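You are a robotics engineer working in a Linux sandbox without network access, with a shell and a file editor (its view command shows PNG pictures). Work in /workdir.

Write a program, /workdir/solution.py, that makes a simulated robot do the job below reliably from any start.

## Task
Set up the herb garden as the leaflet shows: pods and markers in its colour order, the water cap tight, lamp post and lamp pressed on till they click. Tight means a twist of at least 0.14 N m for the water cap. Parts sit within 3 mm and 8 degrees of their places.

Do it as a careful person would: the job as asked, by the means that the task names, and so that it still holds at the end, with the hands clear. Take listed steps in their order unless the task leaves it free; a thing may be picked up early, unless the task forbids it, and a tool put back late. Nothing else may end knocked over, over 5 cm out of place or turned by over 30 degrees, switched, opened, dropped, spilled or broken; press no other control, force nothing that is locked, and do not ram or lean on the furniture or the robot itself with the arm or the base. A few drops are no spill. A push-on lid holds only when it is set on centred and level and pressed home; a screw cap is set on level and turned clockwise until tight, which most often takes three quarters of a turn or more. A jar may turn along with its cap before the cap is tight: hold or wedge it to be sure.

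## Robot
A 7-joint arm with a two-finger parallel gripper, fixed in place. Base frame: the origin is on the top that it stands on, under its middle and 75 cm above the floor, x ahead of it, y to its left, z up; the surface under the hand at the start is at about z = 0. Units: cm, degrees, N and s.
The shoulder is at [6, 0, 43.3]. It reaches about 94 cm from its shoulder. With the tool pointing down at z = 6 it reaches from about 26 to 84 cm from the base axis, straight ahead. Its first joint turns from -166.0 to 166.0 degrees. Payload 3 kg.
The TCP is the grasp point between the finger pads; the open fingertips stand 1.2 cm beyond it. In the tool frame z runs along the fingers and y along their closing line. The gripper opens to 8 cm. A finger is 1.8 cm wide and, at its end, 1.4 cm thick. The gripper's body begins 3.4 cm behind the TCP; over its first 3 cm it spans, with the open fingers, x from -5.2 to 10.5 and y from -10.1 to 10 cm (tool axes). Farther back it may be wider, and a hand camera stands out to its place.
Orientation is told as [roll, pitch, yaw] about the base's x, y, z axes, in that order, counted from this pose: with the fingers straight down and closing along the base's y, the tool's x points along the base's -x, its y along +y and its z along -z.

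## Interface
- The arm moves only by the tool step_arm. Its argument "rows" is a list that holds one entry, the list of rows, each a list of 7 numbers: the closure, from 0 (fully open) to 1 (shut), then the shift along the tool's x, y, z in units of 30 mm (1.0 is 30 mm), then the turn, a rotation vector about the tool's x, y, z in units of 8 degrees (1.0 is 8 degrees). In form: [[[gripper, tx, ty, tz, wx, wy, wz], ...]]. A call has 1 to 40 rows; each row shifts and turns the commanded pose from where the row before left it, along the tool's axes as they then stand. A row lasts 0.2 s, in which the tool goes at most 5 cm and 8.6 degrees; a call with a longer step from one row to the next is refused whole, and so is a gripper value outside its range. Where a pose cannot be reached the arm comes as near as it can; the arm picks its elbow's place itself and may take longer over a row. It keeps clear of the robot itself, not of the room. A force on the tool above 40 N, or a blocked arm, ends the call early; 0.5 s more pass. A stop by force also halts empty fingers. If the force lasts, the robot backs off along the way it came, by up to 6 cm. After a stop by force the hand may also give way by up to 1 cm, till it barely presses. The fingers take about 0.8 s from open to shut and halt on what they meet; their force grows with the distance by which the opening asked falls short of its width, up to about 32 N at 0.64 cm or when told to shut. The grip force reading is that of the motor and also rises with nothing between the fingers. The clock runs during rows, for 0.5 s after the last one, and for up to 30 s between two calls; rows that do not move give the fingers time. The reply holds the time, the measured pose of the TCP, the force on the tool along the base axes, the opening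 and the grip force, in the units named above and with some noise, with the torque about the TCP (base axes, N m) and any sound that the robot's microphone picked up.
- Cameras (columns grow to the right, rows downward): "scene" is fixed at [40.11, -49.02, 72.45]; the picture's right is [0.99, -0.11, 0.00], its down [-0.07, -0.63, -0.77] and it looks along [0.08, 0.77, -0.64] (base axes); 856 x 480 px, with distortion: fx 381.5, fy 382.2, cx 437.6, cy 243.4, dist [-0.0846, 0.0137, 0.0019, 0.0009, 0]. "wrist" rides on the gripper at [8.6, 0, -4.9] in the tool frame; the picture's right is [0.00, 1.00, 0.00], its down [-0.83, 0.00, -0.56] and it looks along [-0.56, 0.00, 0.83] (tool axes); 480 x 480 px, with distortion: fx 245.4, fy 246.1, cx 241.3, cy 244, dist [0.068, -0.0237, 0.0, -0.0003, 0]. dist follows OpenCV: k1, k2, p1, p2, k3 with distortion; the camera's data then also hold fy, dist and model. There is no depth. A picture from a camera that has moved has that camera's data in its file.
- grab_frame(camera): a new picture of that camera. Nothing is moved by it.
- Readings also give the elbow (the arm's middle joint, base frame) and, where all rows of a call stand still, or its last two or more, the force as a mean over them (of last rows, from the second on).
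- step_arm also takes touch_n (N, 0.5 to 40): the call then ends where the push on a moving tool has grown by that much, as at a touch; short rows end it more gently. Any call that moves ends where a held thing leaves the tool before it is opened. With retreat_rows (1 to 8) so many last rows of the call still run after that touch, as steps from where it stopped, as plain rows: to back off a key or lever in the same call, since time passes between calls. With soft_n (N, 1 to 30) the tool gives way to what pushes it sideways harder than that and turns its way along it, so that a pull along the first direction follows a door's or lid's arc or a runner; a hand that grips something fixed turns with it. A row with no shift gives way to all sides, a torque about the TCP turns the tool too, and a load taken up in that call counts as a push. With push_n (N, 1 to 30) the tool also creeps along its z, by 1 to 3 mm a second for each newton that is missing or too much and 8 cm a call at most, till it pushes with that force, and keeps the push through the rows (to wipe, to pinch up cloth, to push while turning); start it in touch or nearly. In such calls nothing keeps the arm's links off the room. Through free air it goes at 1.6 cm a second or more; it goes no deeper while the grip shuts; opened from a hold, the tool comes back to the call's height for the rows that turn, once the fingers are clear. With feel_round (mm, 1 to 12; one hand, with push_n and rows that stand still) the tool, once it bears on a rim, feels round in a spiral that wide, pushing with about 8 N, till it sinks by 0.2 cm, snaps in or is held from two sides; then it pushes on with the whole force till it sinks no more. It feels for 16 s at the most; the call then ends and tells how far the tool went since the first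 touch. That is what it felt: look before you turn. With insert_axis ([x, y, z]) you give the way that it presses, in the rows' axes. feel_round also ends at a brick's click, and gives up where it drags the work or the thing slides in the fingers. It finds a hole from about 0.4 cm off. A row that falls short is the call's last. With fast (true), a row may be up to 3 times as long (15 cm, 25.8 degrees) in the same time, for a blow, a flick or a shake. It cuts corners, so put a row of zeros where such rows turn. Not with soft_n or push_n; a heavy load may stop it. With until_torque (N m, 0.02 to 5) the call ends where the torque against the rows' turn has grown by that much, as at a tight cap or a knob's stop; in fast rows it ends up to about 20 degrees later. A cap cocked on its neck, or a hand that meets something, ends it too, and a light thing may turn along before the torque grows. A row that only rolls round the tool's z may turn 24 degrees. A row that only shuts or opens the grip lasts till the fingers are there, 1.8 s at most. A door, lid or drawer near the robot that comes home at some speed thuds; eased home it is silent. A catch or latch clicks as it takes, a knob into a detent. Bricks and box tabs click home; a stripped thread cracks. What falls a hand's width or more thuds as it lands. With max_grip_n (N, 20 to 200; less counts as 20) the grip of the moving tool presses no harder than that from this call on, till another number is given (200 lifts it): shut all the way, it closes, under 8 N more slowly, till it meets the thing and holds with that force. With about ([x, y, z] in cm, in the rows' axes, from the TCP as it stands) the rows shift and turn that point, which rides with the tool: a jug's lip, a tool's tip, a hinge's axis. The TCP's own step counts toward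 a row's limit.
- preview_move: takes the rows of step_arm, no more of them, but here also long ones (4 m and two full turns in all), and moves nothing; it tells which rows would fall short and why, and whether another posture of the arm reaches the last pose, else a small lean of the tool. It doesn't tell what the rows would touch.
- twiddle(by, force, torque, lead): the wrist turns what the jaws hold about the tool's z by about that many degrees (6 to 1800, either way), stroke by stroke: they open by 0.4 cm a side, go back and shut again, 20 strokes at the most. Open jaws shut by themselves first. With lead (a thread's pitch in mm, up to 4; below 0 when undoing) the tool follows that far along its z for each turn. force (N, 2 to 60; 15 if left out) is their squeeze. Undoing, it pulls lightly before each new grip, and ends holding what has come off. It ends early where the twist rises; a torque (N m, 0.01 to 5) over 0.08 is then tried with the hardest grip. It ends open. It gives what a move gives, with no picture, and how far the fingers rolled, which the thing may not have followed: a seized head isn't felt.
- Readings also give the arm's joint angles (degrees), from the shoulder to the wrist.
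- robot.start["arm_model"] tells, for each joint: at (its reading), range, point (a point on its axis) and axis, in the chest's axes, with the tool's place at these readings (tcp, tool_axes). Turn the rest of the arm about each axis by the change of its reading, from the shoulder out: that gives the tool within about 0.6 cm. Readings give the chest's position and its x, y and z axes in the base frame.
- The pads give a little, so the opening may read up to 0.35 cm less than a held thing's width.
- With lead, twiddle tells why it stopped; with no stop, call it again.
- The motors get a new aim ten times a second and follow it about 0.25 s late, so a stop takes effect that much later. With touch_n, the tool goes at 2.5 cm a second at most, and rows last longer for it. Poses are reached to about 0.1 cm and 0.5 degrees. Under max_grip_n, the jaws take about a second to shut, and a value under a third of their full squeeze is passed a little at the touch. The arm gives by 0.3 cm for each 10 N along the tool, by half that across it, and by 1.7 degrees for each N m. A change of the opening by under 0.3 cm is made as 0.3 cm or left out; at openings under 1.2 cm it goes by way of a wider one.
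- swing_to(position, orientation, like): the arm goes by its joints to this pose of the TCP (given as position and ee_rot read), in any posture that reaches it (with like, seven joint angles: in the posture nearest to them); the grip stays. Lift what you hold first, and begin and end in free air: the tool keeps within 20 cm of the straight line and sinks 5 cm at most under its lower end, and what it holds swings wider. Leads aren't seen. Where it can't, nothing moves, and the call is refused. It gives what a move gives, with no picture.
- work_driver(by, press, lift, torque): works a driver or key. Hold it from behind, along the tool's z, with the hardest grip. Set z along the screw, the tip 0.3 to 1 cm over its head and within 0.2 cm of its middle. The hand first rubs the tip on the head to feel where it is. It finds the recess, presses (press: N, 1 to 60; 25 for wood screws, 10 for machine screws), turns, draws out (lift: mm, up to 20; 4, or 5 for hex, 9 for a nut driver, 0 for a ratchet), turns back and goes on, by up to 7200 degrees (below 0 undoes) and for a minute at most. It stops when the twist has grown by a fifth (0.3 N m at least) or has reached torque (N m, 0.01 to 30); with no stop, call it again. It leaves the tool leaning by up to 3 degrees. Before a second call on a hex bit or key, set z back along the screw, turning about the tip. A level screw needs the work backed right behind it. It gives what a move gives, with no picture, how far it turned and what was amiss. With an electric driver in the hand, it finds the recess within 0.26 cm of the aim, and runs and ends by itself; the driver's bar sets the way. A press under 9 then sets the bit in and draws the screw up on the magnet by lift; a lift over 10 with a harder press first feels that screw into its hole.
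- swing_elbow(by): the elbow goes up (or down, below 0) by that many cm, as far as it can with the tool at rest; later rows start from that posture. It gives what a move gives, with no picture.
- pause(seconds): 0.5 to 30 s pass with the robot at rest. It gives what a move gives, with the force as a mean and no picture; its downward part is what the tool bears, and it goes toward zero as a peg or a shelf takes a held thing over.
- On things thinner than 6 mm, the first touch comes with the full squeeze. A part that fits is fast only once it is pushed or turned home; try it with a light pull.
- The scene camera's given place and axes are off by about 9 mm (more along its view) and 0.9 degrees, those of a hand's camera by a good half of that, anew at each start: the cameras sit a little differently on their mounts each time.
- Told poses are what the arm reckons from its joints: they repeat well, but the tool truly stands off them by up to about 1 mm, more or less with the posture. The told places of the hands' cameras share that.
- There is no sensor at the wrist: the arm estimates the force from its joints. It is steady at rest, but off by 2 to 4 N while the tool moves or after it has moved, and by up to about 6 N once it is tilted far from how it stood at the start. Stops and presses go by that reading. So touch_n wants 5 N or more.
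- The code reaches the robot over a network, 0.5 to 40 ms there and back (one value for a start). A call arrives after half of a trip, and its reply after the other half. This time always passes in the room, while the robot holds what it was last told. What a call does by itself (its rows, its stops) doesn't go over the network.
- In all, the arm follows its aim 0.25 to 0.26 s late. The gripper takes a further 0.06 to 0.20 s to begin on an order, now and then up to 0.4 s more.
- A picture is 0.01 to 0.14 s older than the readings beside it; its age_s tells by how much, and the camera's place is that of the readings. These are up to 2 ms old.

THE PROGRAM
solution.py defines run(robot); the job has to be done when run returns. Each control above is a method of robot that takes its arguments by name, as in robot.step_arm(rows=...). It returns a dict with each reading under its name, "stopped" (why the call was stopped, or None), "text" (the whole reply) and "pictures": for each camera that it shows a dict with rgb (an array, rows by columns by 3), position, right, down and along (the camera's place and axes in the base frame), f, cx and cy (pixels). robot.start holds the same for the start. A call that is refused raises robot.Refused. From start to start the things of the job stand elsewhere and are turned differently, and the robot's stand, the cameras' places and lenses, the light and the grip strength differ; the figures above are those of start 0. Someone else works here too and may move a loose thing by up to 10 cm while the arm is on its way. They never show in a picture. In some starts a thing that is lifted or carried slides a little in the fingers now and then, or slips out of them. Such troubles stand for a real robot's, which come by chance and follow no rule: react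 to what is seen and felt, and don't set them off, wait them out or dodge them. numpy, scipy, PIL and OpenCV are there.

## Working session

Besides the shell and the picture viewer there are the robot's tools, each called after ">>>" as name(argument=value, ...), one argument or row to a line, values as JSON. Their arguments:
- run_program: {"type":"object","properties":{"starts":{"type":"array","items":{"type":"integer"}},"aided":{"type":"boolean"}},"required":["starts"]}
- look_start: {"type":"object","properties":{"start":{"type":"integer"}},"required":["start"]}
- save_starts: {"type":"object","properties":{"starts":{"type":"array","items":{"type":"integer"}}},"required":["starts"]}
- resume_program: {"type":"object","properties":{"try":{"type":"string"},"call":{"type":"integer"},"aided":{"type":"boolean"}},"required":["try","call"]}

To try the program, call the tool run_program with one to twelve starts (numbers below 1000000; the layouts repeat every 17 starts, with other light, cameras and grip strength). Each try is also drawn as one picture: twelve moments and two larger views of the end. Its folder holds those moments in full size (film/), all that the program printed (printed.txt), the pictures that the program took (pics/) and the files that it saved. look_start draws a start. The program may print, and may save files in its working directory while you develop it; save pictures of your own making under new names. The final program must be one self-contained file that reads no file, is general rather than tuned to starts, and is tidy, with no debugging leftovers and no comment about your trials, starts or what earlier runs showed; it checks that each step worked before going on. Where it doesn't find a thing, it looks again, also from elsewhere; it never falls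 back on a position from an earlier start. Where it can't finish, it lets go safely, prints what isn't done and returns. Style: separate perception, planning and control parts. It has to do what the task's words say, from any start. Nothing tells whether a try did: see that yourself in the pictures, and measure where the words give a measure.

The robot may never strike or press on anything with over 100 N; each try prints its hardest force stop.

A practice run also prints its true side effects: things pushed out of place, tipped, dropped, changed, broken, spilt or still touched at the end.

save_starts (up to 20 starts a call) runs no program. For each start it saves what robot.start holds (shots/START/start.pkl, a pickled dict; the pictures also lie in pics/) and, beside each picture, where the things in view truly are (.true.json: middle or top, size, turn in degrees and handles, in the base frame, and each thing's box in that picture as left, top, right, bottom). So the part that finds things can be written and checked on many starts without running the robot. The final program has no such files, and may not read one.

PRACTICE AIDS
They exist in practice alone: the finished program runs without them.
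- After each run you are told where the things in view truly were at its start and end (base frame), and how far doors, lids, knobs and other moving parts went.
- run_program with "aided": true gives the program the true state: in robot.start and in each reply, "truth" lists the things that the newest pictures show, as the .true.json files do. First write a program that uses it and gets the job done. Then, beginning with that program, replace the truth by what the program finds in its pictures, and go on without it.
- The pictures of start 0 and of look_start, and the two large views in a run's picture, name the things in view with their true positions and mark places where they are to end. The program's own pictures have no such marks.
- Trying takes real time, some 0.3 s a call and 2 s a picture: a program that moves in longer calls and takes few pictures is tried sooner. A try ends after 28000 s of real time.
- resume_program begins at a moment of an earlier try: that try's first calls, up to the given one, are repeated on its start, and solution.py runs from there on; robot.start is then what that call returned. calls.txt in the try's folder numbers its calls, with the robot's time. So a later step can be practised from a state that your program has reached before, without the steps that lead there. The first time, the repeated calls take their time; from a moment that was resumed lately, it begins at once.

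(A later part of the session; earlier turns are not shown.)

```bash
cd /workdir && cat src/00_head.py src/10_geometry.py src/30_kit.py
```

```text
"""Sets up the herb garden: net pots, pods, domes, markers, float gauge, water cap, lamp post, lamp.

Parts of this file: geometry, the robot's model, the kit's model, perception, planning, control, the job.
Lengths are in cm and angles in degrees; poses are in the robot's base frame unless said otherwise.
"""
import functools
import itertools
from dataclasses import dataclass, field, replace

import cv2
import numpy as np
from scipy.optimize import least_squares
from scipy.spatial.transform import Rotation


# ======================================================================================
# Geometry
# ======================================================================================

X, Y, Z = np.eye(3)


def unit(v):
    v = np.asarray(v, float)
    return v / np.maximum(np.linalg.norm(v, axis=-1, keepdims=True), 1e-12)


def about(axis, degrees):
    """Rotation matrices about the coordinate axis 0, 1 or 2."""
    a = np.radians(np.asarray(degrees, float))
    i, j = (axis + 1) % 3, (axis + 2) % 3
    R = np.zeros(a.shape + (3, 3))
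    R[..., axis, axis] = 1
    R[..., i, i] = R[..., j, j] = np.cos(a)
    R[..., j, i] = np.sin(a)
    R[..., i, j] = -np.sin(a)
    return R


def turn(vector):
    """Rotation matrix of a rotation vector in degrees."""
    return Rotation.from_rotvec(np.radians(vector)).as_matrix()


def turn_of(R):
    return np.degrees(Rotation.from_matrix(R).as_rotvec())


def angle_between(a, b):
    return np.degrees(np.arccos(np.clip(np.dot(unit(a), unit(b)), -1, 1)))


def turn_onto(a, b):
    """The shortest rotation that takes the direction a to the direction b."""
    axis = np.cross(a, b)
    if np.linalg.norm(axis) < 1e-9:
        axis = np.cross(a, X if abs(unit(a)[0]) < 0.9 else Y)
    return turn(unit(axis) * angle_between(a, b))


class Pose:
    def __init__(self, p=(0, 0, 0), R=None):
        self.p = np.array(p, float)
        self.R = np.eye(3) if R is None else np.array(R, float)

    def __mul__(self, other):
        return Pose(self.p + self.R @ other.p, self.R @ other.R)

    def __call__(self, points):
        return np.asarray(points, float) @ self.R.T + self.p

    def inv(self):
        return Pose(-self.R.T @ self.p, self.R.T)

    def moved(self, shift):
        return Pose(self.p + shift, self.R)

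    def turned(self, R, centre=None):
        centre = self.p if centre is None else centre
        return Pose(centre + R @ (self.p - centre), R @ self.R)

    def toward(self, other, share):
        return Pose(self.p + share * (other.p - self.p), turn(share * turn_of(other.R @ self.R.T)) @ self.R)

    def gap_to(self, other):
        return np.linalg.norm(other.p - self.p), np.linalg.norm(turn_of(self.R.T @ other.R))


@dataclass
class Solid:
    """A box, or a cylinder round its z, with half sizes and rounded edges."""
    pose: Pose
    half: np.ndarray
    round: bool = False
    fillet: float = 0.0

    def placed(self, pose):
        return Solid(pose * self.pose, self.half, self.round, self.fillet)

    def skin(self, step):
        hx, hy, hz = self.half
        if self.round:
            return self.pose(lathe_skin([(0, -hz), (hx, -hz), (hx, hz), (0, hz)], step))
        return self.pose(loft_skin([(-hx, hx, -hy, hy, -hz), (-hx, hx, -hy, hy, hz)], step))


def box(x0, x1, y0, y1, z0, z1, fillet=0.0):
    low, high = np.array([x0, y0, z0], float), np.array([x1, y1, z1], float)
    return Solid(Pose((low + high) / 2), (high - low) / 2, False, fillet)


def cylinder(radius, z0, z1, x=0.0, y=0.0):
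    return Solid(Pose((x, y, (z0 + z1) / 2)), np.array([radius, radius, (z1 - z0) / 2]), True)


def spaced(a, b, step):
    a, b = np.asarray(a, float), np.asarray(b, float)
    return np.linspace(a, b, int(np.ceil(np.max(np.abs(b - a)) / step - 1e-9)) + 1)


def loft_skin(sections, step):
    """Surface points of a body given by rectangles (x0, x1, y0, y1, z)."""
    layers = np.vstack([spaced(a, b, step) for a, b in zip(sections, sections[1:])])
    points = []
    for k, (x0, x1, y0, y1, z) in enumerate(layers):
        grid = np.stack(np.meshgrid(spaced(x0, x1, step), spaced(y0, y1, step), [z]), -1)[:, :, 0]
        if 0 < k < len(layers) - 1:
            grid = np.vstack([grid[0], grid[-1], grid[1:-1, 0], grid[1:-1, -1]])
        points.append(grid.reshape(-1, 3))
    return np.vstack(points)


def ring(radius, z, count):
    a = np.arange(count) * 2 * np.pi / count
    return np.c_[radius * np.cos(a), radius * np.sin(a), np.full(count, float(z))]


def lathe_skin(profile, step):
    """Surface points of a body turned from a profile of (radius, z)."""
    line = np.vstack([spaced(a, b, step) for a, b in zip(profile, profile[1:])])
    return np.vstack([ring(r, z, int(np.ceil(2 * np.pi * r / step)) + 1) for r, z in line])


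class Cloud:
    """Surface points in small bunches, so that far bunches can be skipped."""

    def __init__(self, points, cell=2.6):
        keys = np.unique(np.floor(points / cell), axis=0, return_inverse=True)[1].ravel()
        bunches = [points[keys == k] for k in range(keys.max() + 1)]
        size = 24
        bunches = [np.resize(b[i:i + size], (size, 3)) for b in bunches for i in range(0, len(b), size)]
        self.points = np.array(bunches)
        self.centres = (self.points.min(1) + self.points.max(1)) / 2
        self.radii = np.linalg.norm(self.points - self.centres[:, None], axis=2).max(1)
        self.middle = self.centres.mean(0)
        self.reach = (np.linalg.norm(self.centres - self.middle, axis=1) + self.radii).max()


class Obstacles:
    """Signed distances to a set of solids."""

    def __init__(self, solids):
        self.p = np.array([s.pose.p for s in solids]).reshape(-1, 3)
        self.R = np.array([s.pose.R for s in solids]).reshape(-1, 3, 3)
        self.fillet = np.array([s.fillet for s in solids], float)
        self.half = np.array([s.half for s in solids]).reshape(-1, 3) - self.fillet[:, None]
        self.round = np.array([s.round for s in solids], bool)

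    def distance_to(self, index, points):
        """Distances of points[i, j] from the solid index[i]."""
        local = np.abs((points - self.p[index, None]) @ self.R[index])
        rounds = self.round[index]
        local[rounds, :, 0] = np.hypot(local[rounds, :, 0], local[rounds, :, 1])
        local[rounds, :, 1] = 0
        local -= self.half[index, None]
        x, y, z = local[..., 0], local[..., 1], local[..., 2]
        outside = np.sqrt(np.maximum(x, 0) ** 2 + np.maximum(y, 0) ** 2 + np.maximum(z, 0) ** 2)
        return outside + np.minimum(np.maximum(np.maximum(x, y), z), 0) - self.fillet[index, None]

    def distances(self, points):
        """Distances (solids by points)."""
        return self.distance_to(np.arange(len(self.p)), np.reshape(points, (1, -1, 3)))

    def distance(self, points):
        points = np.asarray(points, float)
        return self.distances(points).min(0, initial=99.0).reshape(points.shape[:-1])

    def entry(self, eye, points, grow=0.0):
        """Where the rays from the eye through the points enter each solid (1 is at the point); infinite if they miss."""
        start, step = (eye - self.p)[:, None] @ self.R, (points - eye) @ self.R + 1e-9
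        half = (self.half + self.fillet[:, None] + grow)[:, None]
        ends = (-half - start) / step, (half - start) / step
        near, far = np.minimum(*ends), np.maximum(*ends)
        o, d, radius = start[self.round, :, :2], step[self.round, :, :2], half[self.round, :, 0]
        a, b = (d * d).sum(2), (o * d).sum(2)
        root = np.sqrt(np.maximum(b * b - a * ((o * o).sum(2) - radius ** 2), 0))
        near[self.round, :, 0], far[self.round, :, 0] = (-b - root) / a, (-b + root) / a
        near = np.maximum(np.maximum(near[..., 0], near[..., 1]), np.maximum(near[..., 2], 0))
        return np.where(near < np.minimum(np.minimum(far[..., 0], far[..., 1]), far[..., 2]), near, np.inf)

    def clearance(self, cloud, p, R, cap):
        """The least distance of a cloud at each of the poses (p, R); at most cap."""
        least = np.full(len(p), float(cap))
        for start in range(0, len(p), 64):
            pp, RR = p[start:start + 64], R[start:start + 64]
            solid, pose = np.nonzero(self.distances(pp + RR @ cloud.middle) < cloud.reach + cap)
            RT = RR.transpose(0, 2, 1)
            rough = self.distance_to(solid, (cloud.centres @ RT + pp[:, None])[pose])
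            np.minimum.at(least, start + pose, (rough + cloud.radii).min(1, initial=cap))
            pair, bunch = np.nonzero((rough - cloud.radii < least[start + pose, None])
                                     & (least[start + pose, None] > 0))
            solid, pose = solid[pair], pose[pair]
            fine = self.distance_to(solid, cloud.points[bunch] @ RT[pose] + pp[pose, None])
            np.minimum.at(least, start + pose, fine.min(1, initial=cap))
        return least


def stacked(poses):
    return np.array([t.p for t in poses]).reshape(-1, 3), np.array([t.R for t in poses]).reshape(-1, 3, 3)



# ======================================================================================
# The kit's model. A part's frame has its origin under its middle, z up and y along the trough.
# ======================================================================================

@dataclass
class Body:
    """A convex piece of a thing as the camera sees it: sections (radius, z) or (half x, half y, z)."""
    sections: list
    tint: str = ''              # none: the part's own colour
    weight: float = 1.0         # how much its outline counts
    at: tuple = (0, 0, 0)
    lying: bool = True          # whether its outline shows when the thing lies on its side

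    def __post_init__(self):
        table = np.array(self.sections, float)
        self.corners = self.at + np.vstack([
            ring(s[0], s[1], 48) if len(s) == 2 else s * np.array([[1, 1, 1], [-1, 1, 1], [-1, -1, 1], [1, -1, 1]])
            for s in table])
        low, high = self.corners.min(0), self.corners.max(0)
        self.solid = Solid(Pose((low + high) / 2), (high - low) / 2, table.shape[1] == 2)


class Looks:
    """How a thing looks: its bodies, of which the first is the most telling."""

    def __init__(self, bodies, colour=''):
        self.bodies = [replace(b, tint=b.tint or colour) for b in bodies]
        self.tint, self.anchor = self.bodies[0].tint, bodies[0].solid.pose.p
        self.corners = np.vstack([b.corners[::max(len(b.corners) // 16, 1)] for b in bodies])
        self.solids = Obstacles([b.solid for b in bodies])
        self.opaque = np.array([b.tint not in ('hole', 'glass') for b in self.bodies])

    def shows(self, k, eye, points):
        """Which points of a body's outline the other bodies neither hide nor blend with."""
        others = self.opaque & (np.arange(len(self.bodies)) != k)
        if not others.any():
            return np.ones(len(points), bool)
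        alike = np.array([b.tint == self.bodies[k].tint != 'any' for b in self.bodies])
        entry = self.solids.entry(eye, points, -0.03)
        return (entry[others] > 1).all(0) & np.isinf(entry[others & alike]).all(0)


@dataclass(eq=False)
class Kind:
    name: str
    solids: list
    holds: list                 # the solids that the pads may press on
    bodies: list
    tilts: list                 # the ways in which it can rest on a top, as rotation vectors
    holder: float = 0.0         # how deep it stands in the holder that it comes in
    pitches: tuple = tuple(range(-90, 91, 5))
    spare: float = 0.7          # room between each open pad and the part

    def __post_init__(self):
        self.round = all(s.round for s in self.solids)
        self.height = max(s.pose.p[2] + s.half[2] for s in self.solids)
        self.cloud = Cloud(np.vstack([s.skin(0.5) for s in self.solids]))


@functools.lru_cache(None)
def looks_of(kind, colour):
    return Looks(kind.bodies, colour)


POT = Kind('net pot', [cylinder(1.9, 0, 4.4), cylinder(2.6, 4.4, 5.8)], [1],
           [Body([(2.58, 4.4), (2.58, 5.8)], 'black'), Body([(1.85, 0), (1.97, 4.4)], 'black', 0.6)],
           [0 * Y, 83 * Y, 180 * Y])
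POD = Kind('pod', [cylinder(1.65, 0, 6.8)], [0],
           [Body([(1.61, 3.25), (1.61, 6.7), (1.5, 6.8)]), Body([(1.6, 0), (1.6, 3.25)], 'black', 0.2)],
           [0 * Y, 90 * Y, 180 * Y])
DOME = Kind('dome', [cylinder(2.2, 0, 4.4)], [0],
            [Body([(2.18, 4.12), (1.9, 4.4)], 'glass', lying=False),
             Body([(2.18, 0), (2.18, 4.12), (1.9, 4.4)], 'glass', 0.5)],
            [0 * Y, 90 * Y, 180 * Y])
MARKER = Kind('marker', [box(-0.22, 0.22, -0.65, 0.65, 0, 1.7), box(-0.3, 0.3, -1.8, 1.8, 1.7, 4.0)], [1],
              [Body([(0.27, 1.75, 1.72), (0.27, 1.75, 4.0)]), Body([(0.22, 0.65, 0), (0.22, 0.65, 1.7)], weight=0.3)],
              [90 * Y], holder=1.5, pitches=tuple(range(-90, 91, 5)) + (-23, 47, 49, 51, 53), spare=0.5)
GAUGE = Kind('float gauge', [cylinder(0.6, 0, 10)], [0], [Body([(0.59, 0), (0.59, 10)], 'orange')], [90 * Y], holder=2.4)
CAP = Kind('water cap', [cylinder(1.8, 0, 1.9)], [0], [Body([(1.7, 0.05), (1.7, 1.75), (1.6, 1.9)], 'blue')], [0 * Y, 90 * Y, 180 * Y])
POST = Kind('lamp post', [box(-0.75, 0.75, -1.25, 1.25, 0, 14.9), box(-0.5, 0.5, -1.0, 1.0, 14.9, 16.8)], [0],
            [Body([(0.35, 0.75, 16.7), (0.35, 0.75, 16.8)], 'white', 0.5), Body([(0.42, 0.87, 14.9), (0.42, 0.87, 16.7)], 'any'),
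             Body([(0.72, 1.2, 2.9), (0.72, 1.2, 14.9)], 'any'), Body([(0.5, 1.0, 0), (0.5, 1.0, 2.9)], 'any', 0.5)],
            [90 * Y, 90 * X], holder=2.4, pitches=tuple(range(-90, 91, 10)))
LAMP = Kind('lamp', [box(-2, 2, -14, 14, 0, 1.4), box(-2, 2, -2.45, 2.45, 0, 2.7)], [1],
            [Body([(2, 13.95, 1.2), (2, 13.95, 1.4)], 'white'), Body([(2, 13.95, 0), (2, 13.95, 1.2)], 'any', 0.2),
             Body([(2, 2.45, 1.4), (1.95, 2.4, 2.7)], 'any', 0.6)],
            [0 * Y, 180 * Y, 90 * Y], pitches=tuple(range(-30, 46, 3)))
COLOURS = ('green', 'red', 'yellow', 'purple')
# What the kit holds; the parts that are easier to tell come first.
KIT = ([(CAP, '', 1), (GAUGE, '', 1)] + [(kind, colour, 1) for kind in (POD, MARKER) for colour in COLOURS]
       + [(LAMP, '', 1), (DOME, '', 4), (POST, '', 1), (POT, '', 4)])

# The trough's frame has its origin in the middle of its top.
TROUGH_HEIGHT = 7.6
HOLE_RADIUS = 2.02
HOLES = [np.array([-0.2, 14.8 - 7.2 * k, 0]) for k in range(4)]
SLOTS = [hole - 4.7 * X for hole in HOLES]
SOCKET = np.array([4.6, 4.0, 0])
GAUGE_HOLE = np.array([4.0, -14.5, 0])
NECK = np.array([-2.4, -14.5, 1.3])
LAMP_ON_POST = Pose(14.9 * Z)
TROUGH_SOLIDS = [box(-6.5, 6.5, -19, 19, -TROUGH_HEIGHT, 0, fillet=0.4), cylinder(1.4, 0, NECK[2], *NECK[:2])]
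TROUGH_LOOKS = Looks([Body([(HOLE_RADIUS, 0)], at=hole) for hole in HOLES] + [Body([(0.27, 0.715, 0)], at=slot) for slot in SLOTS]
                     + [Body([(0.61, 1.1, 0)], at=SOCKET), Body([(0.62, 0)], at=GAUGE_HOLE), Body([(0.98, 0)], at=NECK)], 'hole')

# The board under the trough and the leaflet that leans behind it, in the trough's frame.
BOARD_TOP = 1.2
BOARD = box(-23.2, 28.8, -38, 38, -TROUGH_HEIGHT - BOARD_TOP, -TROUGH_HEIGHT)
LEAFLET_FACE = Pose((8.8, 0, -TROUGH_HEIGHT), about(1, 36))
LEAFLET = box(-0.5, 4, -21.3, 21.3, 0, 33).placed(LEAFLET_FACE)
AREA = np.array([[-2.0, 60.0], [-33.0, 68.0]])      # where things are looked for
ROOM = [box(-60, 90, -120, 120, -5, 0), box(64, 90, -120, 120, 0, 150), box(-10, 26, -90, -34.5, 0, 25)]


@dataclass(eq=False)
class Part:
    kind: Kind
    pose: Pose
    colour: str = ''
    depth: float = 0.0          # how deep it stands in a holder or in its place
    backward: bool = False      # whether its y ran against the trough's when it was found
    parkings: int = 0           # how often it has been set down at a station
    sure: bool = True           # False until a doubtful part has been looked at closely

    @property
    def looks(self):
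        return looks_of(self.kind, self.colour)

    @property
    def middle(self):
        return self.pose(self.kind.height / 2 * Z)

    @property
    def upright(self):
        return self.pose.R[2, 2] > 0.9

    @property
    def standing(self):
        return abs(self.pose.R[2, 2]) > 0.99

    @property
    def racked(self):
        return self.kind is MARKER and self.depth == MARKER.holder

    def solids(self):
        return [s.placed(self.pose) for s in self.kind.solids]

    def holder(self):
        """The block in which it stands at first."""
        half_x, half_y = {MARKER: (1.5, 2.5), GAUGE: (1.7, 1.7), POST: (1.8, 2.3)}[self.kind]
        return box(-half_x, half_x, -half_y, half_y, -0.2, self.depth).placed(self.pose)

    def __str__(self):
        return f'{self.colour} {self.kind.name}'.strip()


@dataclass(eq=False)
class Seat:
    """A place that a part is to take."""
    kind: Kind
    pose: Pose
    lead: float                 # how far the part goes in
    colour: str = ''
    part: Part = None
    tried: bool = False
    fast: bool = True           # False while it is still to be pressed or screwed home

    def filled(self):
        return Part(self.kind, self.pose, self.colour, self.lead)


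def steps_of(trough, order):
    """The leaflet's steps, each a list of seats."""
    def at(place, depth):
        return trough * Pose(place - depth * Z)

    post = at(SOCKET, 2.9)
    return [[Seat(POT, at(hole, 4.4), 4.4) for hole in HOLES],
            [Seat(POD, at(hole, 4.0), 5.4, colour) for hole, colour in zip(HOLES, order)],
            [Seat(DOME, at(hole, -0.4), 2.4) for hole in HOLES],
            [Seat(MARKER, at(slot, 1.65), 1.65, colour) for slot, colour in zip(SLOTS, order)],
            [Seat(GAUGE, at(GAUGE_HOLE, 7.24), 7.24)],
            [Seat(CAP, at(NECK, 0.5), 0.5, fast=False)],
            [Seat(POST, post, 2.9, fast=False)],
            [Seat(LAMP, post * LAMP_ON_POST, 1.9, fast=False)]]


@dataclass
class Scene:
    """All that is known of the room."""
    trough: Pose = None
    holders: list = field(default_factory=list)
    parts: list = field(default_factory=list)
    steps: list = field(default_factory=list)
    unseen: float = 26.0        # up to this height the work space counts as taken

    @property
    def seats(self):
        return [seat for step in self.steps for seat in step]

    def loose(self):
        return [part for part in self.parts if all(seat.part is not part for seat in self.seats)]

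    def missing(self):
        counts = [(kind, colour, count - sum(p.kind is kind and p.colour == colour for p in self.parts))
                  for kind, colour, count in KIT]
        return [entry for entry in counts if entry[2] > 0]

    def neighbours(self, part):
        """The markers next to a marker in the rack; they leave a gap that is only as wide as a finger."""
        return [other for other in self.parts if other is not part and other.racked and part.racked
                and np.linalg.norm(other.middle - part.middle) < 5.8]

    def add(self, part):
        part.backward = part.pose.R[:, 1] @ self.trough.R[:, 1] < 0
        self.parts.append(part)
        if part.kind.holder and part.depth == part.kind.holder:
            self.holders.append(part.holder())

    def remove(self, part):
        self.parts.remove(part)
        for seat in self.seats:
            if seat.part is part:
                seat.part, seat.fast = None, part.kind not in (CAP, POST, LAMP)

    def move_trough(self, pose):
        """The trough has slid to that pose, with its seats and all that it carries."""
        change, self.trough = pose * self.trough.inv(), pose
        for thing in self.seats + [part for part in self.parts if part.depth not in (0, part.kind.holder)]:
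            thing.pose = change * thing.pose

    def fixed(self):
        kit = [s.placed(self.trough) for s in TROUGH_SOLIDS + [BOARD, LEAFLET]] if self.trough else []
        return STAND + ROOM + kit + self.holders + [box(*AREA.ravel(), 0, self.unseen)] * (self.unseen > 0)

    def obstacles(self, without=None):
        return Obstacles(self.fixed() + [s for part in self.parts if part is not without for s in part.solids()])

    def levels(self, xy, margin):
        """The heights of table, board and trough, and which of the places lie on each, give or take the margin."""
        points = np.c_[xy, np.full(len(xy), BOARD_TOP - 0.01)]
        on_board = abs(self.trough.inv()(points) - BOARD.pose.p)[:, :2] - BOARD.half[:2]
        on_trough = abs(self.trough.inv()(points))[:, :2] - TROUGH_SOLIDS[0].half[:2]
        on_board, on_trough = on_board.max(1), on_trough.max(1)
        return [(0.0, on_board > -margin), (BOARD_TOP, (on_board < margin) & (on_trough > -margin)),
                (BOARD_TOP + TROUGH_HEIGHT, on_trough < margin)]
```

```bash
cd /workdir && cat src/20_robot_model.py; cat src/60_control.py
```

```text
# ======================================================================================
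# The robot's model: kinematics and shape
# ======================================================================================

DOWN = np.diag([-1.0, 1.0, -1.0])           # the tool's axes at orientation [0, 0, 0]
SHOULDER = np.array([6.0, 0.0, 43.3])
UPPER_ARM = np.array([8.25, 0.0, 31.6])
FOREARM = np.array([-8.25, 0.0, 38.4])
WRIST = np.array([-8.8, 0.0, 20.7])
JOINT_RANGE = np.array([[-164, 164], [-99, 99], [-164, 164], [6, 174], [-164, 164], [-33, 179], [-209, 119.0]])
CAMERA = Pose((8.6, 0, -4.9), np.array([[0, 1, 0], [-0.826, 0, -0.5636], [-0.5636, 0, 0.826]]).T)
PAD_MIDDLE, PAD_HALF, TIP = 0.4, 0.8, 1.2   # along the tool's z
FULL_OPENING = 8.0
STAND = [box(-22, 14.7, -13.1, 21.8, 6.6, 10.0), cylinder(10, 0, 7, 4, 0), box(-10, 7, -10, 10, 10, 14),
         cylinder(7.1, 10, 50, 6, 0), cylinder(3.6, 10, 120, -18.5, 14.5)]

FOREARM_BALLS = np.array([[0, 0, -33, 7], [0, 0, -26, 6.5], [0, 0, -20, 6.3], [0, 4, -16, 5.5],
                          [0, 8, -11, 4.5], [0, 8, -5, 4.7], [0, 7, 0, 5.5]])
WRIST_BALLS = np.array([[0, -1, 0, 5.8], [-4.4, 0, 0, 5.5], [-8.8, 0, -3.5, 5.3]])
# Points of the hand (tool frame), and how far the arm's own control keeps them from its first axis.
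KEPT_OFF = np.array([[8.7, 0, -5.9, 11.9], [-4.1, 0, -6.2, 10.95], [0, 7.5, -6.5, 11.5], [0, -7.5, -6.5, 11.5],
                     [0, 0, -6.5, 11.5], [0, 0, -13, 12.5], [0, -6, -12.5, 11.5]])


def link_frames(q):
    """The links' axes, the elbow, the wrist and the TCP at the joint angles q (rows of seven)."""
    q = np.asarray(q, float)
    R = [about(2, q[..., 0])]
    for k in range(1, 7):
        R.append(R[-1] @ about(1 if k % 2 else 2, q[..., k]))
    elbow = SHOULDER + R[2] @ UPPER_ARM
    wrist = elbow + R[3] @ FOREARM
    return R, elbow, wrist, wrist + R[5] @ WRIST


def tool_at(q):
    R, _, _, tcp = link_frames(q)
    return Pose(tcp, R[6])


def tool_pose(p, yaw, pitch):
    """The tool with its camera on the side opposite to the yaw, and raised by the pitch."""
    return Pose(p, about(2, yaw) @ about(1, pitch) @ DOWN)


def solve_postures(p, R, step):
    """The joint angles that reach the poses (p, R), sampled along the last joint; and the pose of each."""
    samples = np.arange(JOINT_RANGE[6, 0] + 1, JOINT_RANGE[6, 1], step)
    index, q7 = np.repeat(np.arange(len(p)), len(samples)), np.tile(samples, len(p))
    R6 = R[index] @ about(2, -q7)
    reach = p[index] - R6 @ WRIST - SHOULDER
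    a, b = np.linalg.norm(UPPER_ARM), np.linalg.norm(FOREARM)
    bend = ((reach ** 2).sum(1) - a * a - b * b) / (2 * a * b)
    q4 = np.degrees(np.arccos(np.clip(bend, -1, 1)) + np.arctan2(UPPER_ARM[0], UPPER_ARM[2])
                    - np.arctan2(FOREARM[0], FOREARM[2]))
    in4 = UPPER_ARM @ about(1, q4) + FOREARM
    in6 = np.einsum('nij,ni->nj', R6, reach)
    slant = in4[:, 2] / np.hypot(in6[:, 0], in6[:, 2])
    solvable = (abs(bend) < 1) & (abs(slant) < 1)
    index, q4, q7, R6, reach, in4, in6, slant = (v[solvable] for v in (index, q4, q7, R6, reach, in4, in6, slant))
    found = []
    for flip in (1, -1):
        q6 = np.degrees(flip * np.arccos(slant) - np.arctan2(in6[:, 0], in6[:, 2]))
        q6 = (q6 + 107) % 360 - 107
        R5 = R6 @ about(1, -q6)
        in5 = np.einsum('nij,ni->nj', R5, reach) * np.sign(in4[:, :1])
        q5 = np.degrees(np.arctan2(-in5[:, 1], in5[:, 0]))
        R3 = R5 @ about(2, -q5) @ about(1, -q4)
        for lean in (1, -1):
            q1 = np.degrees(np.arctan2(lean * R3[:, 1, 2], lean * R3[:, 0, 2]))
            q2 = lean * np.degrees(np.arccos(np.clip(R3[:, 2, 2], -1, 1)))
            q3 = np.degrees(np.arctan2(lean * R3[:, 2, 1], -lean * R3[:, 2, 0]))
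            found.append(np.c_[q1, q2, q3, q4, q5, q6, q7])
    found = np.vstack(found)
    inside = joint_room(found) > 0
    return found[inside], np.tile(index, 4)[inside]


def postures(tool, step=4.0):
    return solve_postures(tool.p[None], tool.R[None], step)[0]


def family_of(q):
    """0 for the usual wrist, 1 or 2 for one that is turned over either way, -1 for one near the singularity between."""
    roll, bend = q[..., 4], q[..., 5]
    usual = abs(roll) < 62 + 1.3 * np.clip(bend, 0, 45)
    return np.where(usual, 0, np.where(roll > 122, 1, np.where(roll < -122, 2, -1)))


def joint_room(q):
    return np.minimum(q - JOINT_RANGE[:, 0], JOINT_RANGE[:, 1] - q).min(-1)


def arm_balls(q):
    """Centres (postures by balls) and radii of balls that enclose the forearm and the wrist."""
    R, _, wrist, _ = link_frames(q)
    centres = [balls[:, :3] @ R[k].transpose(0, 2, 1) + wrist[:, None]
               for k, balls in ((4, FOREARM_BALLS), (5, WRIST_BALLS))]
    return np.concatenate(centres, 1), np.r_[FOREARM_BALLS[:, 3], WRIST_BALLS[:, 3]]


def off_axis(points):
    return np.hypot(points[..., 0] - SHOULDER[0], points[..., 1] - SHOULDER[1])


def body_room(p, R):
    """How much nearer to the robot's body the hand may come at the poses (p, R)."""
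    return (off_axis(KEPT_OFF[:, :3] @ R.transpose(0, 2, 1) + p[:, None]) - KEPT_OFF[:, 3]).min(1)


def hand_skin(step):
    camera = Solid(Pose((8.65, 0, -5.95), CAMERA.R), np.array([1.35, 1.35, 1.35]))
    stalk = Solid(Pose((4.9, 0, -7.7), about(1, -22)), np.array([2.7, 0.6, 0.6]))
    return np.vstack([
        loft_skin([(-1.9, 1.9, -9.5, 9.5, -3.4), (-2.15, 2.15, -10.1, 10.1, -5), (-2.8, 2.8, -10.3, 10.1, -10.3)], step),
        box(-5.2, -2.5, -1.5, 1.5, -8.0, -4.5).skin(step), camera.skin(step), stalk.skin(step),
        lathe_skin([(3.2, -9), (3.2, -10), (4.4, -11.2), (4.4, -15.5)], step),
        lathe_skin([(4.8, -16), (5.0, -22)], 2 * step),
        box(-3.2, 3.2, -9.3, -3, -15, -10.5).skin(1.5 * step), box(-1, 1, 4, 10, -11.8, -10).skin(step)])


def finger_skin(opening, step=0.3):
    y = opening / 2
    finger = loft_skin([(-0.9, 0.9, y, y + 1.4, TIP), (-0.9, 0.9, y, y + 1.4, -0.5),
                        (-1.05, 1.05, y + 0.7, y + 2.5, -2.2), (-1.2, 1.2, y + 1.0, y + 2.5, -3.4)], step)
    return np.vstack([finger, finger * [1, -1, 1]])


def hand_solids(opening):
    """What of the hand stands in the camera's way."""
    y = opening / 2
    finger = [(-0.9, 0.9, y, y + 1.4, -0.9, TIP), (-1.05, 1.05, y + 0.3, y + 2.0, -1.9, -0.5), (-1.2, 1.2, y + 0.7, y + 2.5, -3.4, -1.6)]
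    return [box(x0, x1, *sorted((side * y0, side * y1)), z0, z1) for x0, x1, y0, y1, z0, z1 in finger
            for side in (1, -1)] + [box(-2.1, 2.1, -10, 10, -10, -3.3)]


HAND = Cloud(hand_skin(0.55))


# ======================================================================================
# Control
# ======================================================================================

CAP_TORQUE = 0.2            # N m; tight is 0.14


class Trouble(Exception):
    """A step did not go as planned."""


class NoWay(Trouble):
    """The arm does not get to a pose of the tool."""

    def __init__(self, pose):
        super().__init__(f'no way to {pose.p.round(1)}')
        self.pose = pose


class Slip(Trouble):
    """A part has left the fingers."""


def reading_pose(reply):
    return Pose(reply['position'], Rotation.from_euler('xyz', reply['ee_rot'], degrees=True).as_matrix() @ DOWN)


class Arm:
    """Moves the arm, and keeps track of the pose that it was last told (its aim)."""

    def __init__(self, robot):
        self.robot = robot
        self.clicks = 0
        self.note(robot.start)
        self.aim = self.tool
        self.closure = 1 - self.gap / FULL_OPENING

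    def note(self, reply):
        self.reply = reply
        self.tool = reading_pose(reply)
        self.q = np.array(reply['joint angles'], float)
        self.gap = float(reply['finger_gap'])
        self.force = np.array(reply['contact_force'], float)
        heard = ' '.join(line for line in reply['text'].splitlines() if line.startswith('heard'))
        self.clicks += 'snap' in heard or 'click' in heard
        tell_reply(self) #dev

    def rows_through(self, poses):
        rows = []
        for a, b in zip(poses, poses[1:]):
            step = a.inv() * b
            rows.append([float(v) for v in (np.clip(self.closure, 0, 1), *(step.p / 3), *(turn_of(step.R) / 8))])
        return rows

    def still(self, count):
        return self.rows_through([self.aim] * (count + 1))

    def run(self, rows, **options):
        self.note(self.robot.step_arm(rows=[rows], **options))

    def follow(self, poses, **options):
        """Goes through the poses, one a row. False if it was stopped or fell short."""
        poses = [self.aim] + list(poses)
        for k in range(0, len(poses) - 1, 40):
            stretch = poses[k:k + 41]
            self.run(self.rows_through(stretch), **options)
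            shift, angle = self.tool.gap_to(stretch[-1])
            if self.reply['stopped'] or shift > 0.6 or angle > 2.5:
                self.aim = self.tool
                return False
            self.aim = stretch[-1]
        return True

    def glide(self, way, step=1.2, **options):
        return self.follow(along([self.aim] + list(way), step, min(5.0, 8 * step))[1:], **options)

    def can_glide(self, way):
        rows = self.rows_through(along([self.aim] + list(way), 2.0, 7.0))
        return 'every row is in reach' in self.robot.preview_move(rows=[rows[:40]])['text']

    def settle(self, target, point=(0, 0, 0), tolerance=0.04):
        """Trims the aim till the point (tool frame) stands where it would with the tool at the target."""
        for _ in range(4):
            error = target(point) - self.tool(point)
            if np.linalg.norm(error[:2]) < tolerance and abs(error[2]) < 2 * tolerance:
                break
            self.follow([self.aim.moved(0.7 * error)] * 2)

    def rest(self):
        """Takes over the pose in which a call that moves by itself has left the tool."""
        self.aim = self.tool

    def swing(self, q):
        target = tool_at(q)
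        angles = Rotation.from_matrix(target.R @ DOWN).as_euler('xyz', degrees=True)
        self.note(self.robot.swing_to(position=target.p.tolist(), orientation=angles.tolist(), like=q.tolist()))
        shift, angle = self.tool.gap_to(target)
        arrived = not self.reply['stopped'] and shift < 0.6 and angle < 2.5
        self.aim = target if arrived else self.tool
        return arrived

    def trace(self, q):
        """Takes the tool along the way of a swing by rows; the arm then picks its posture itself."""
        travel = abs(q - self.q) @ [1.0, 1.0, 1.0, 1.0, 0.5, 0.5, 0.5]
        way = [tool_at(s) for s in np.linspace(self.q, q, int(travel / 6) + 2)[1:]]
        return self.can_glide(way) and self.glide(way, 2.5)

    def open_to(self, opening):
        self.closure = 1 - opening / FULL_OPENING
        if abs(self.gap - opening) > 0.1:
            self.run(self.still(2))

    def shut(self):
        self.closure = 1.0
        self.run(self.still(3))


@dataclass
class Hold:
    """A part in the fingers."""
    part: Part
    pose: Pose                  # of the part, in the tool's frame
    grasp: Grasp
    gap: float


class Pilot:
    """Takes the hand through the room and does the single motions of the job."""

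    def __init__(self, arm, scene):
        self.arm, self.scene = arm, scene
        self.hold = None
        self.way_out = []       # back to free air, while the hand is down among the things

    def held_part(self):
        return replace(self.hold.part, pose=self.arm.tool * self.hold.pose, depth=0.0)

    def check_hold(self):
        if self.hold and self.arm.gap < min(0.5 * self.hold.gap, 0.35):
            part, self.hold = self.hold.part, None
            raise Slip(f'the {part} slipped out of the fingers')

    def swing(self, router, q):
        try:
            return self.arm.swing(q)
        except self.arm.robot.Refused:
            print('      refused', self.arm.q, q) #dev
            router.refused.append(q)
            return self.arm.trace(q)

    def travel(self, goals):
        """Swings the arm to one of the postures, which are all of one pose of the tool."""
        arm, target = self.arm, tool_at(goals[0])
        load = self.hold and Cloud(self.hold.pose(self.hold.part.kind.cloud.points.reshape(-1, 3)))
        router = Router(self.scene.obstacles(), round(arm.gap, 1), load)
        for _ in range(6):
            if router.room(arm.q[None])[0] < 0.4:
                arm.glide([arm.aim.moved(3 * Z)], 0.6, touch_n=8)
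            for q in router.route(arm.q, goals) or []:
                arrived = self.swing(router, q)
                self.check_hold()
                if not arrived or abs(arm.q - q).max() > 20:
                    break
            else:
                if arm.tool.gap_to(target)[0] > 0.6:
                    break
            shift, angle = arm.tool.gap_to(target)
            if shift < 0.6 and angle < 2.5:
                return
        raise NoWay(target)

    def approach(self, access, opening=None):
        """Goes to the start of an access, and makes sure that the arm can follow it from there."""
        if opening is not None:
            self.arm.open_to(min(opening, self.arm.gap))
        try:
            self.travel(access.postures)
        except NoWay:
            raise NoWay(access.way[-1]) from None
        if not self.arm.can_glide(with_roll(access.way[1:], access.tight)):
            raise NoWay(access.way[-1])
        if opening is not None:
            self.arm.open_to(opening)

    def creep(self, target, step, touch=7):
        """Moves to a pose unless it touches something first."""
        arrived = self.arm.glide([target], step, touch_n=touch)
        self.check_hold()
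        return arrived

    def descend(self, way, point=(0, 0, 0)):
        """From free air to the pose just clear of the part."""
        self.way_out = [way[0]]
        if not self.creep(way[1], 0.6, 8):
            raise Trouble('the hand met something on its way down')
        self.way_out = [way[1], way[0]]
        self.arm.settle(way[1], point)

    def withdraw(self):
        way, self.way_out = self.way_out, []
        for pose, step in zip(way, (0.3, 0.9)):
            if pose is way[-1] or pose.p[2] > self.arm.aim.p[2]:
                self.arm.glide([pose], step)
                self.check_hold()

    def reach(self, tool):
        """The last bit of the way, straight down."""
        self.arm.settle(tool.moved((self.way_out[0].p - tool.p)[2] * Z))
        if not self.creep(self.arm.aim.moved((tool.p - self.arm.tool.p)[2] * Z), 0.2, 6):
            raise Trouble('the fingers met something on their way down')

    def wedge_in(self, tool, opening, marker, tight):
        """The last bit of the way to a marker in the rack. The hand rolls so that one pad's edge dips into the gap,
        nudges the marker aside as far as its slot lets it lean, and rolls back as the finger goes in."""
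        arm, edge = self.arm, leading_edge(tool, opening, marker, tight)
        corner = marker.pose(MARKER.height * Z) + MARKER.solids[1].half[1] * tight
        out, down = (corner - tool(edge)) @ tight, (corner - tool(edge))[2]
        above = tool.turned(wedge_roll(tight), tool(edge)).moved((out + 0.3) * tight + (down + 0.5) * Z)
        arm.glide([above], 0.4)
        arm.settle(above, edge)
        self.creep(arm.aim.moved(-0.95 * Z), 0.1, 5)
        print('      dipped', (arm.tool(edge) - corner) @ tight, (arm.tool(edge) - corner)[2], 'of', -down, arm.force) #dev
        if arm.tool(edge)[2] > corner[2] - 0.08:
            raise Trouble('the finger did not dip in between the markers')
        arm.glide([arm.aim.moved(-0.75 * tight)], 0.25)
        print('      nudged', (arm.tool(edge) - corner) @ tight, (arm.tool(edge) - corner)[2], arm.force) #dev
        self.creep(tool.moved((arm.aim(edge) - tool(edge)) @ tight * tight), 0.25, 7)
        print('      wedged', (arm.tool(edge) - corner) @ tight, (arm.tool(edge) - corner)[2], arm.force, arm.tool.gap_to(tool)) #dev
        if arm.tool(edge)[2] > tool(edge)[2] + 0.25:
            raise Trouble('the finger did not get in between the markers')
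        arm.glide([arm.aim.moved(0.3 * tight)], 0.3)

    def grip(self, part, grasp):
        """Shuts the fingers on a part; they centre it and square it up between them."""
        self.arm.shut()
        if abs(self.arm.gap - grasp.width + 0.1) > 0.4:
            gap = self.arm.gap
            self.arm.open_to(grasp.opening)
            raise Trouble(f'the fingers closed to {gap:.1f} cm on the {part}')
        print('      gripped', self.arm.gap, self.arm.force) #dev
        pose = self.arm.tool.inv() * part.pose
        pose = pose.turned(turn_onto(pose.R @ grasp.pose.R[:, 1], Y), PAD_MIDDLE * Z)
        pose.p[1] = grasp.pose.inv().p[1]
        self.hold = Hold(part, pose, replace(grasp, pose=pose.inv()), self.arm.gap)

    def height_over(self, goal):
        return self.held_part().pose.p[2] - goal.p[2]

    def lower(self, goal, lead):
        """Lowers the held part till it bears, slowly where it enters and where it ends. Returns how high it stayed."""
        heights = [self.height_over(goal)]
        while heights[-1] > -0.7:
            h = heights[-1]
            heights.append(h - (0.3 if h > lead + 0.9 else 0.25 if 0.6 < h < lead - 1.5 else 0.12))
        self.arm.follow([self.arm.aim.moved((h - heights[0]) * Z) for h in heights[1:]], touch_n=6)
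        self.check_hold()
        return self.height_over(goal)

    def feel_in(self, goal, width):
        """Feels round for the opening that the held part goes into. Returns how high it stayed."""
        self.arm.run(self.arm.still(3), push_n=8, feel_round=width, insert_axis=(self.arm.aim.R.T @ -Z).tolist())
        self.arm.rest()
        self.check_hold()
        return self.height_over(goal)

    def let_go(self):
        """Opens the fingers; returns the part where it then is."""
        part, opening = self.held_part(), self.hold.grasp.opening
        self.hold = None
        self.arm.open_to(opening)
        if self.way_out:
            self.way_out[0] = self.arm.aim.moved(max((self.way_out[0].p - self.arm.aim.p)[2], 2.0) * Z)
        return part

    def press(self, depth):
        """Presses down with the fingertips, harder and harder, till it clicks."""
        arm, clicks, unloaded = self.arm, self.arm.clicks, self.arm.force[2]
        if self.creep(arm.aim.moved(-(depth + 0.8) * Z), 0.12, 5):
            raise Trouble('there was nothing to press on')
        start = arm.tool.p[2]
        for _ in range(40):
            if arm.clicks > clicks or arm.force[2] - unloaded > 33 or arm.reply['stopped'] and arm.force[2] > 20:
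                break
            if start - arm.tool.p[2] > 2.5:
                raise Trouble('the part gave way under the fingers')
            rows = arm.rows_through([arm.aim, arm.aim.moved(-0.12 * Z)])
            arm.aim = arm.aim.moved(-0.12 * Z)
            arm.run(rows)
        return arm.clicks > clicks

    def screw(self):
        """Turns the cap between the fingers till it is tight. Returns how far it was turned, or 0 if it stayed loose."""
        turned = 0.0
        for _ in range(4):
            self.arm.note(self.arm.robot.twiddle(by=540, force=25, torque=CAP_TORQUE, lead=3))
            self.arm.rest()
            self.arm.closure = 1 - self.arm.gap / FULL_OPENING
            turned += abs(float(self.arm.reply.get('fingers rolled', 0)))
            if self.arm.reply['stopped']:
                return turned if 'torque asked' in self.arm.reply['stopped'] else 0.0
        return 0.0
```

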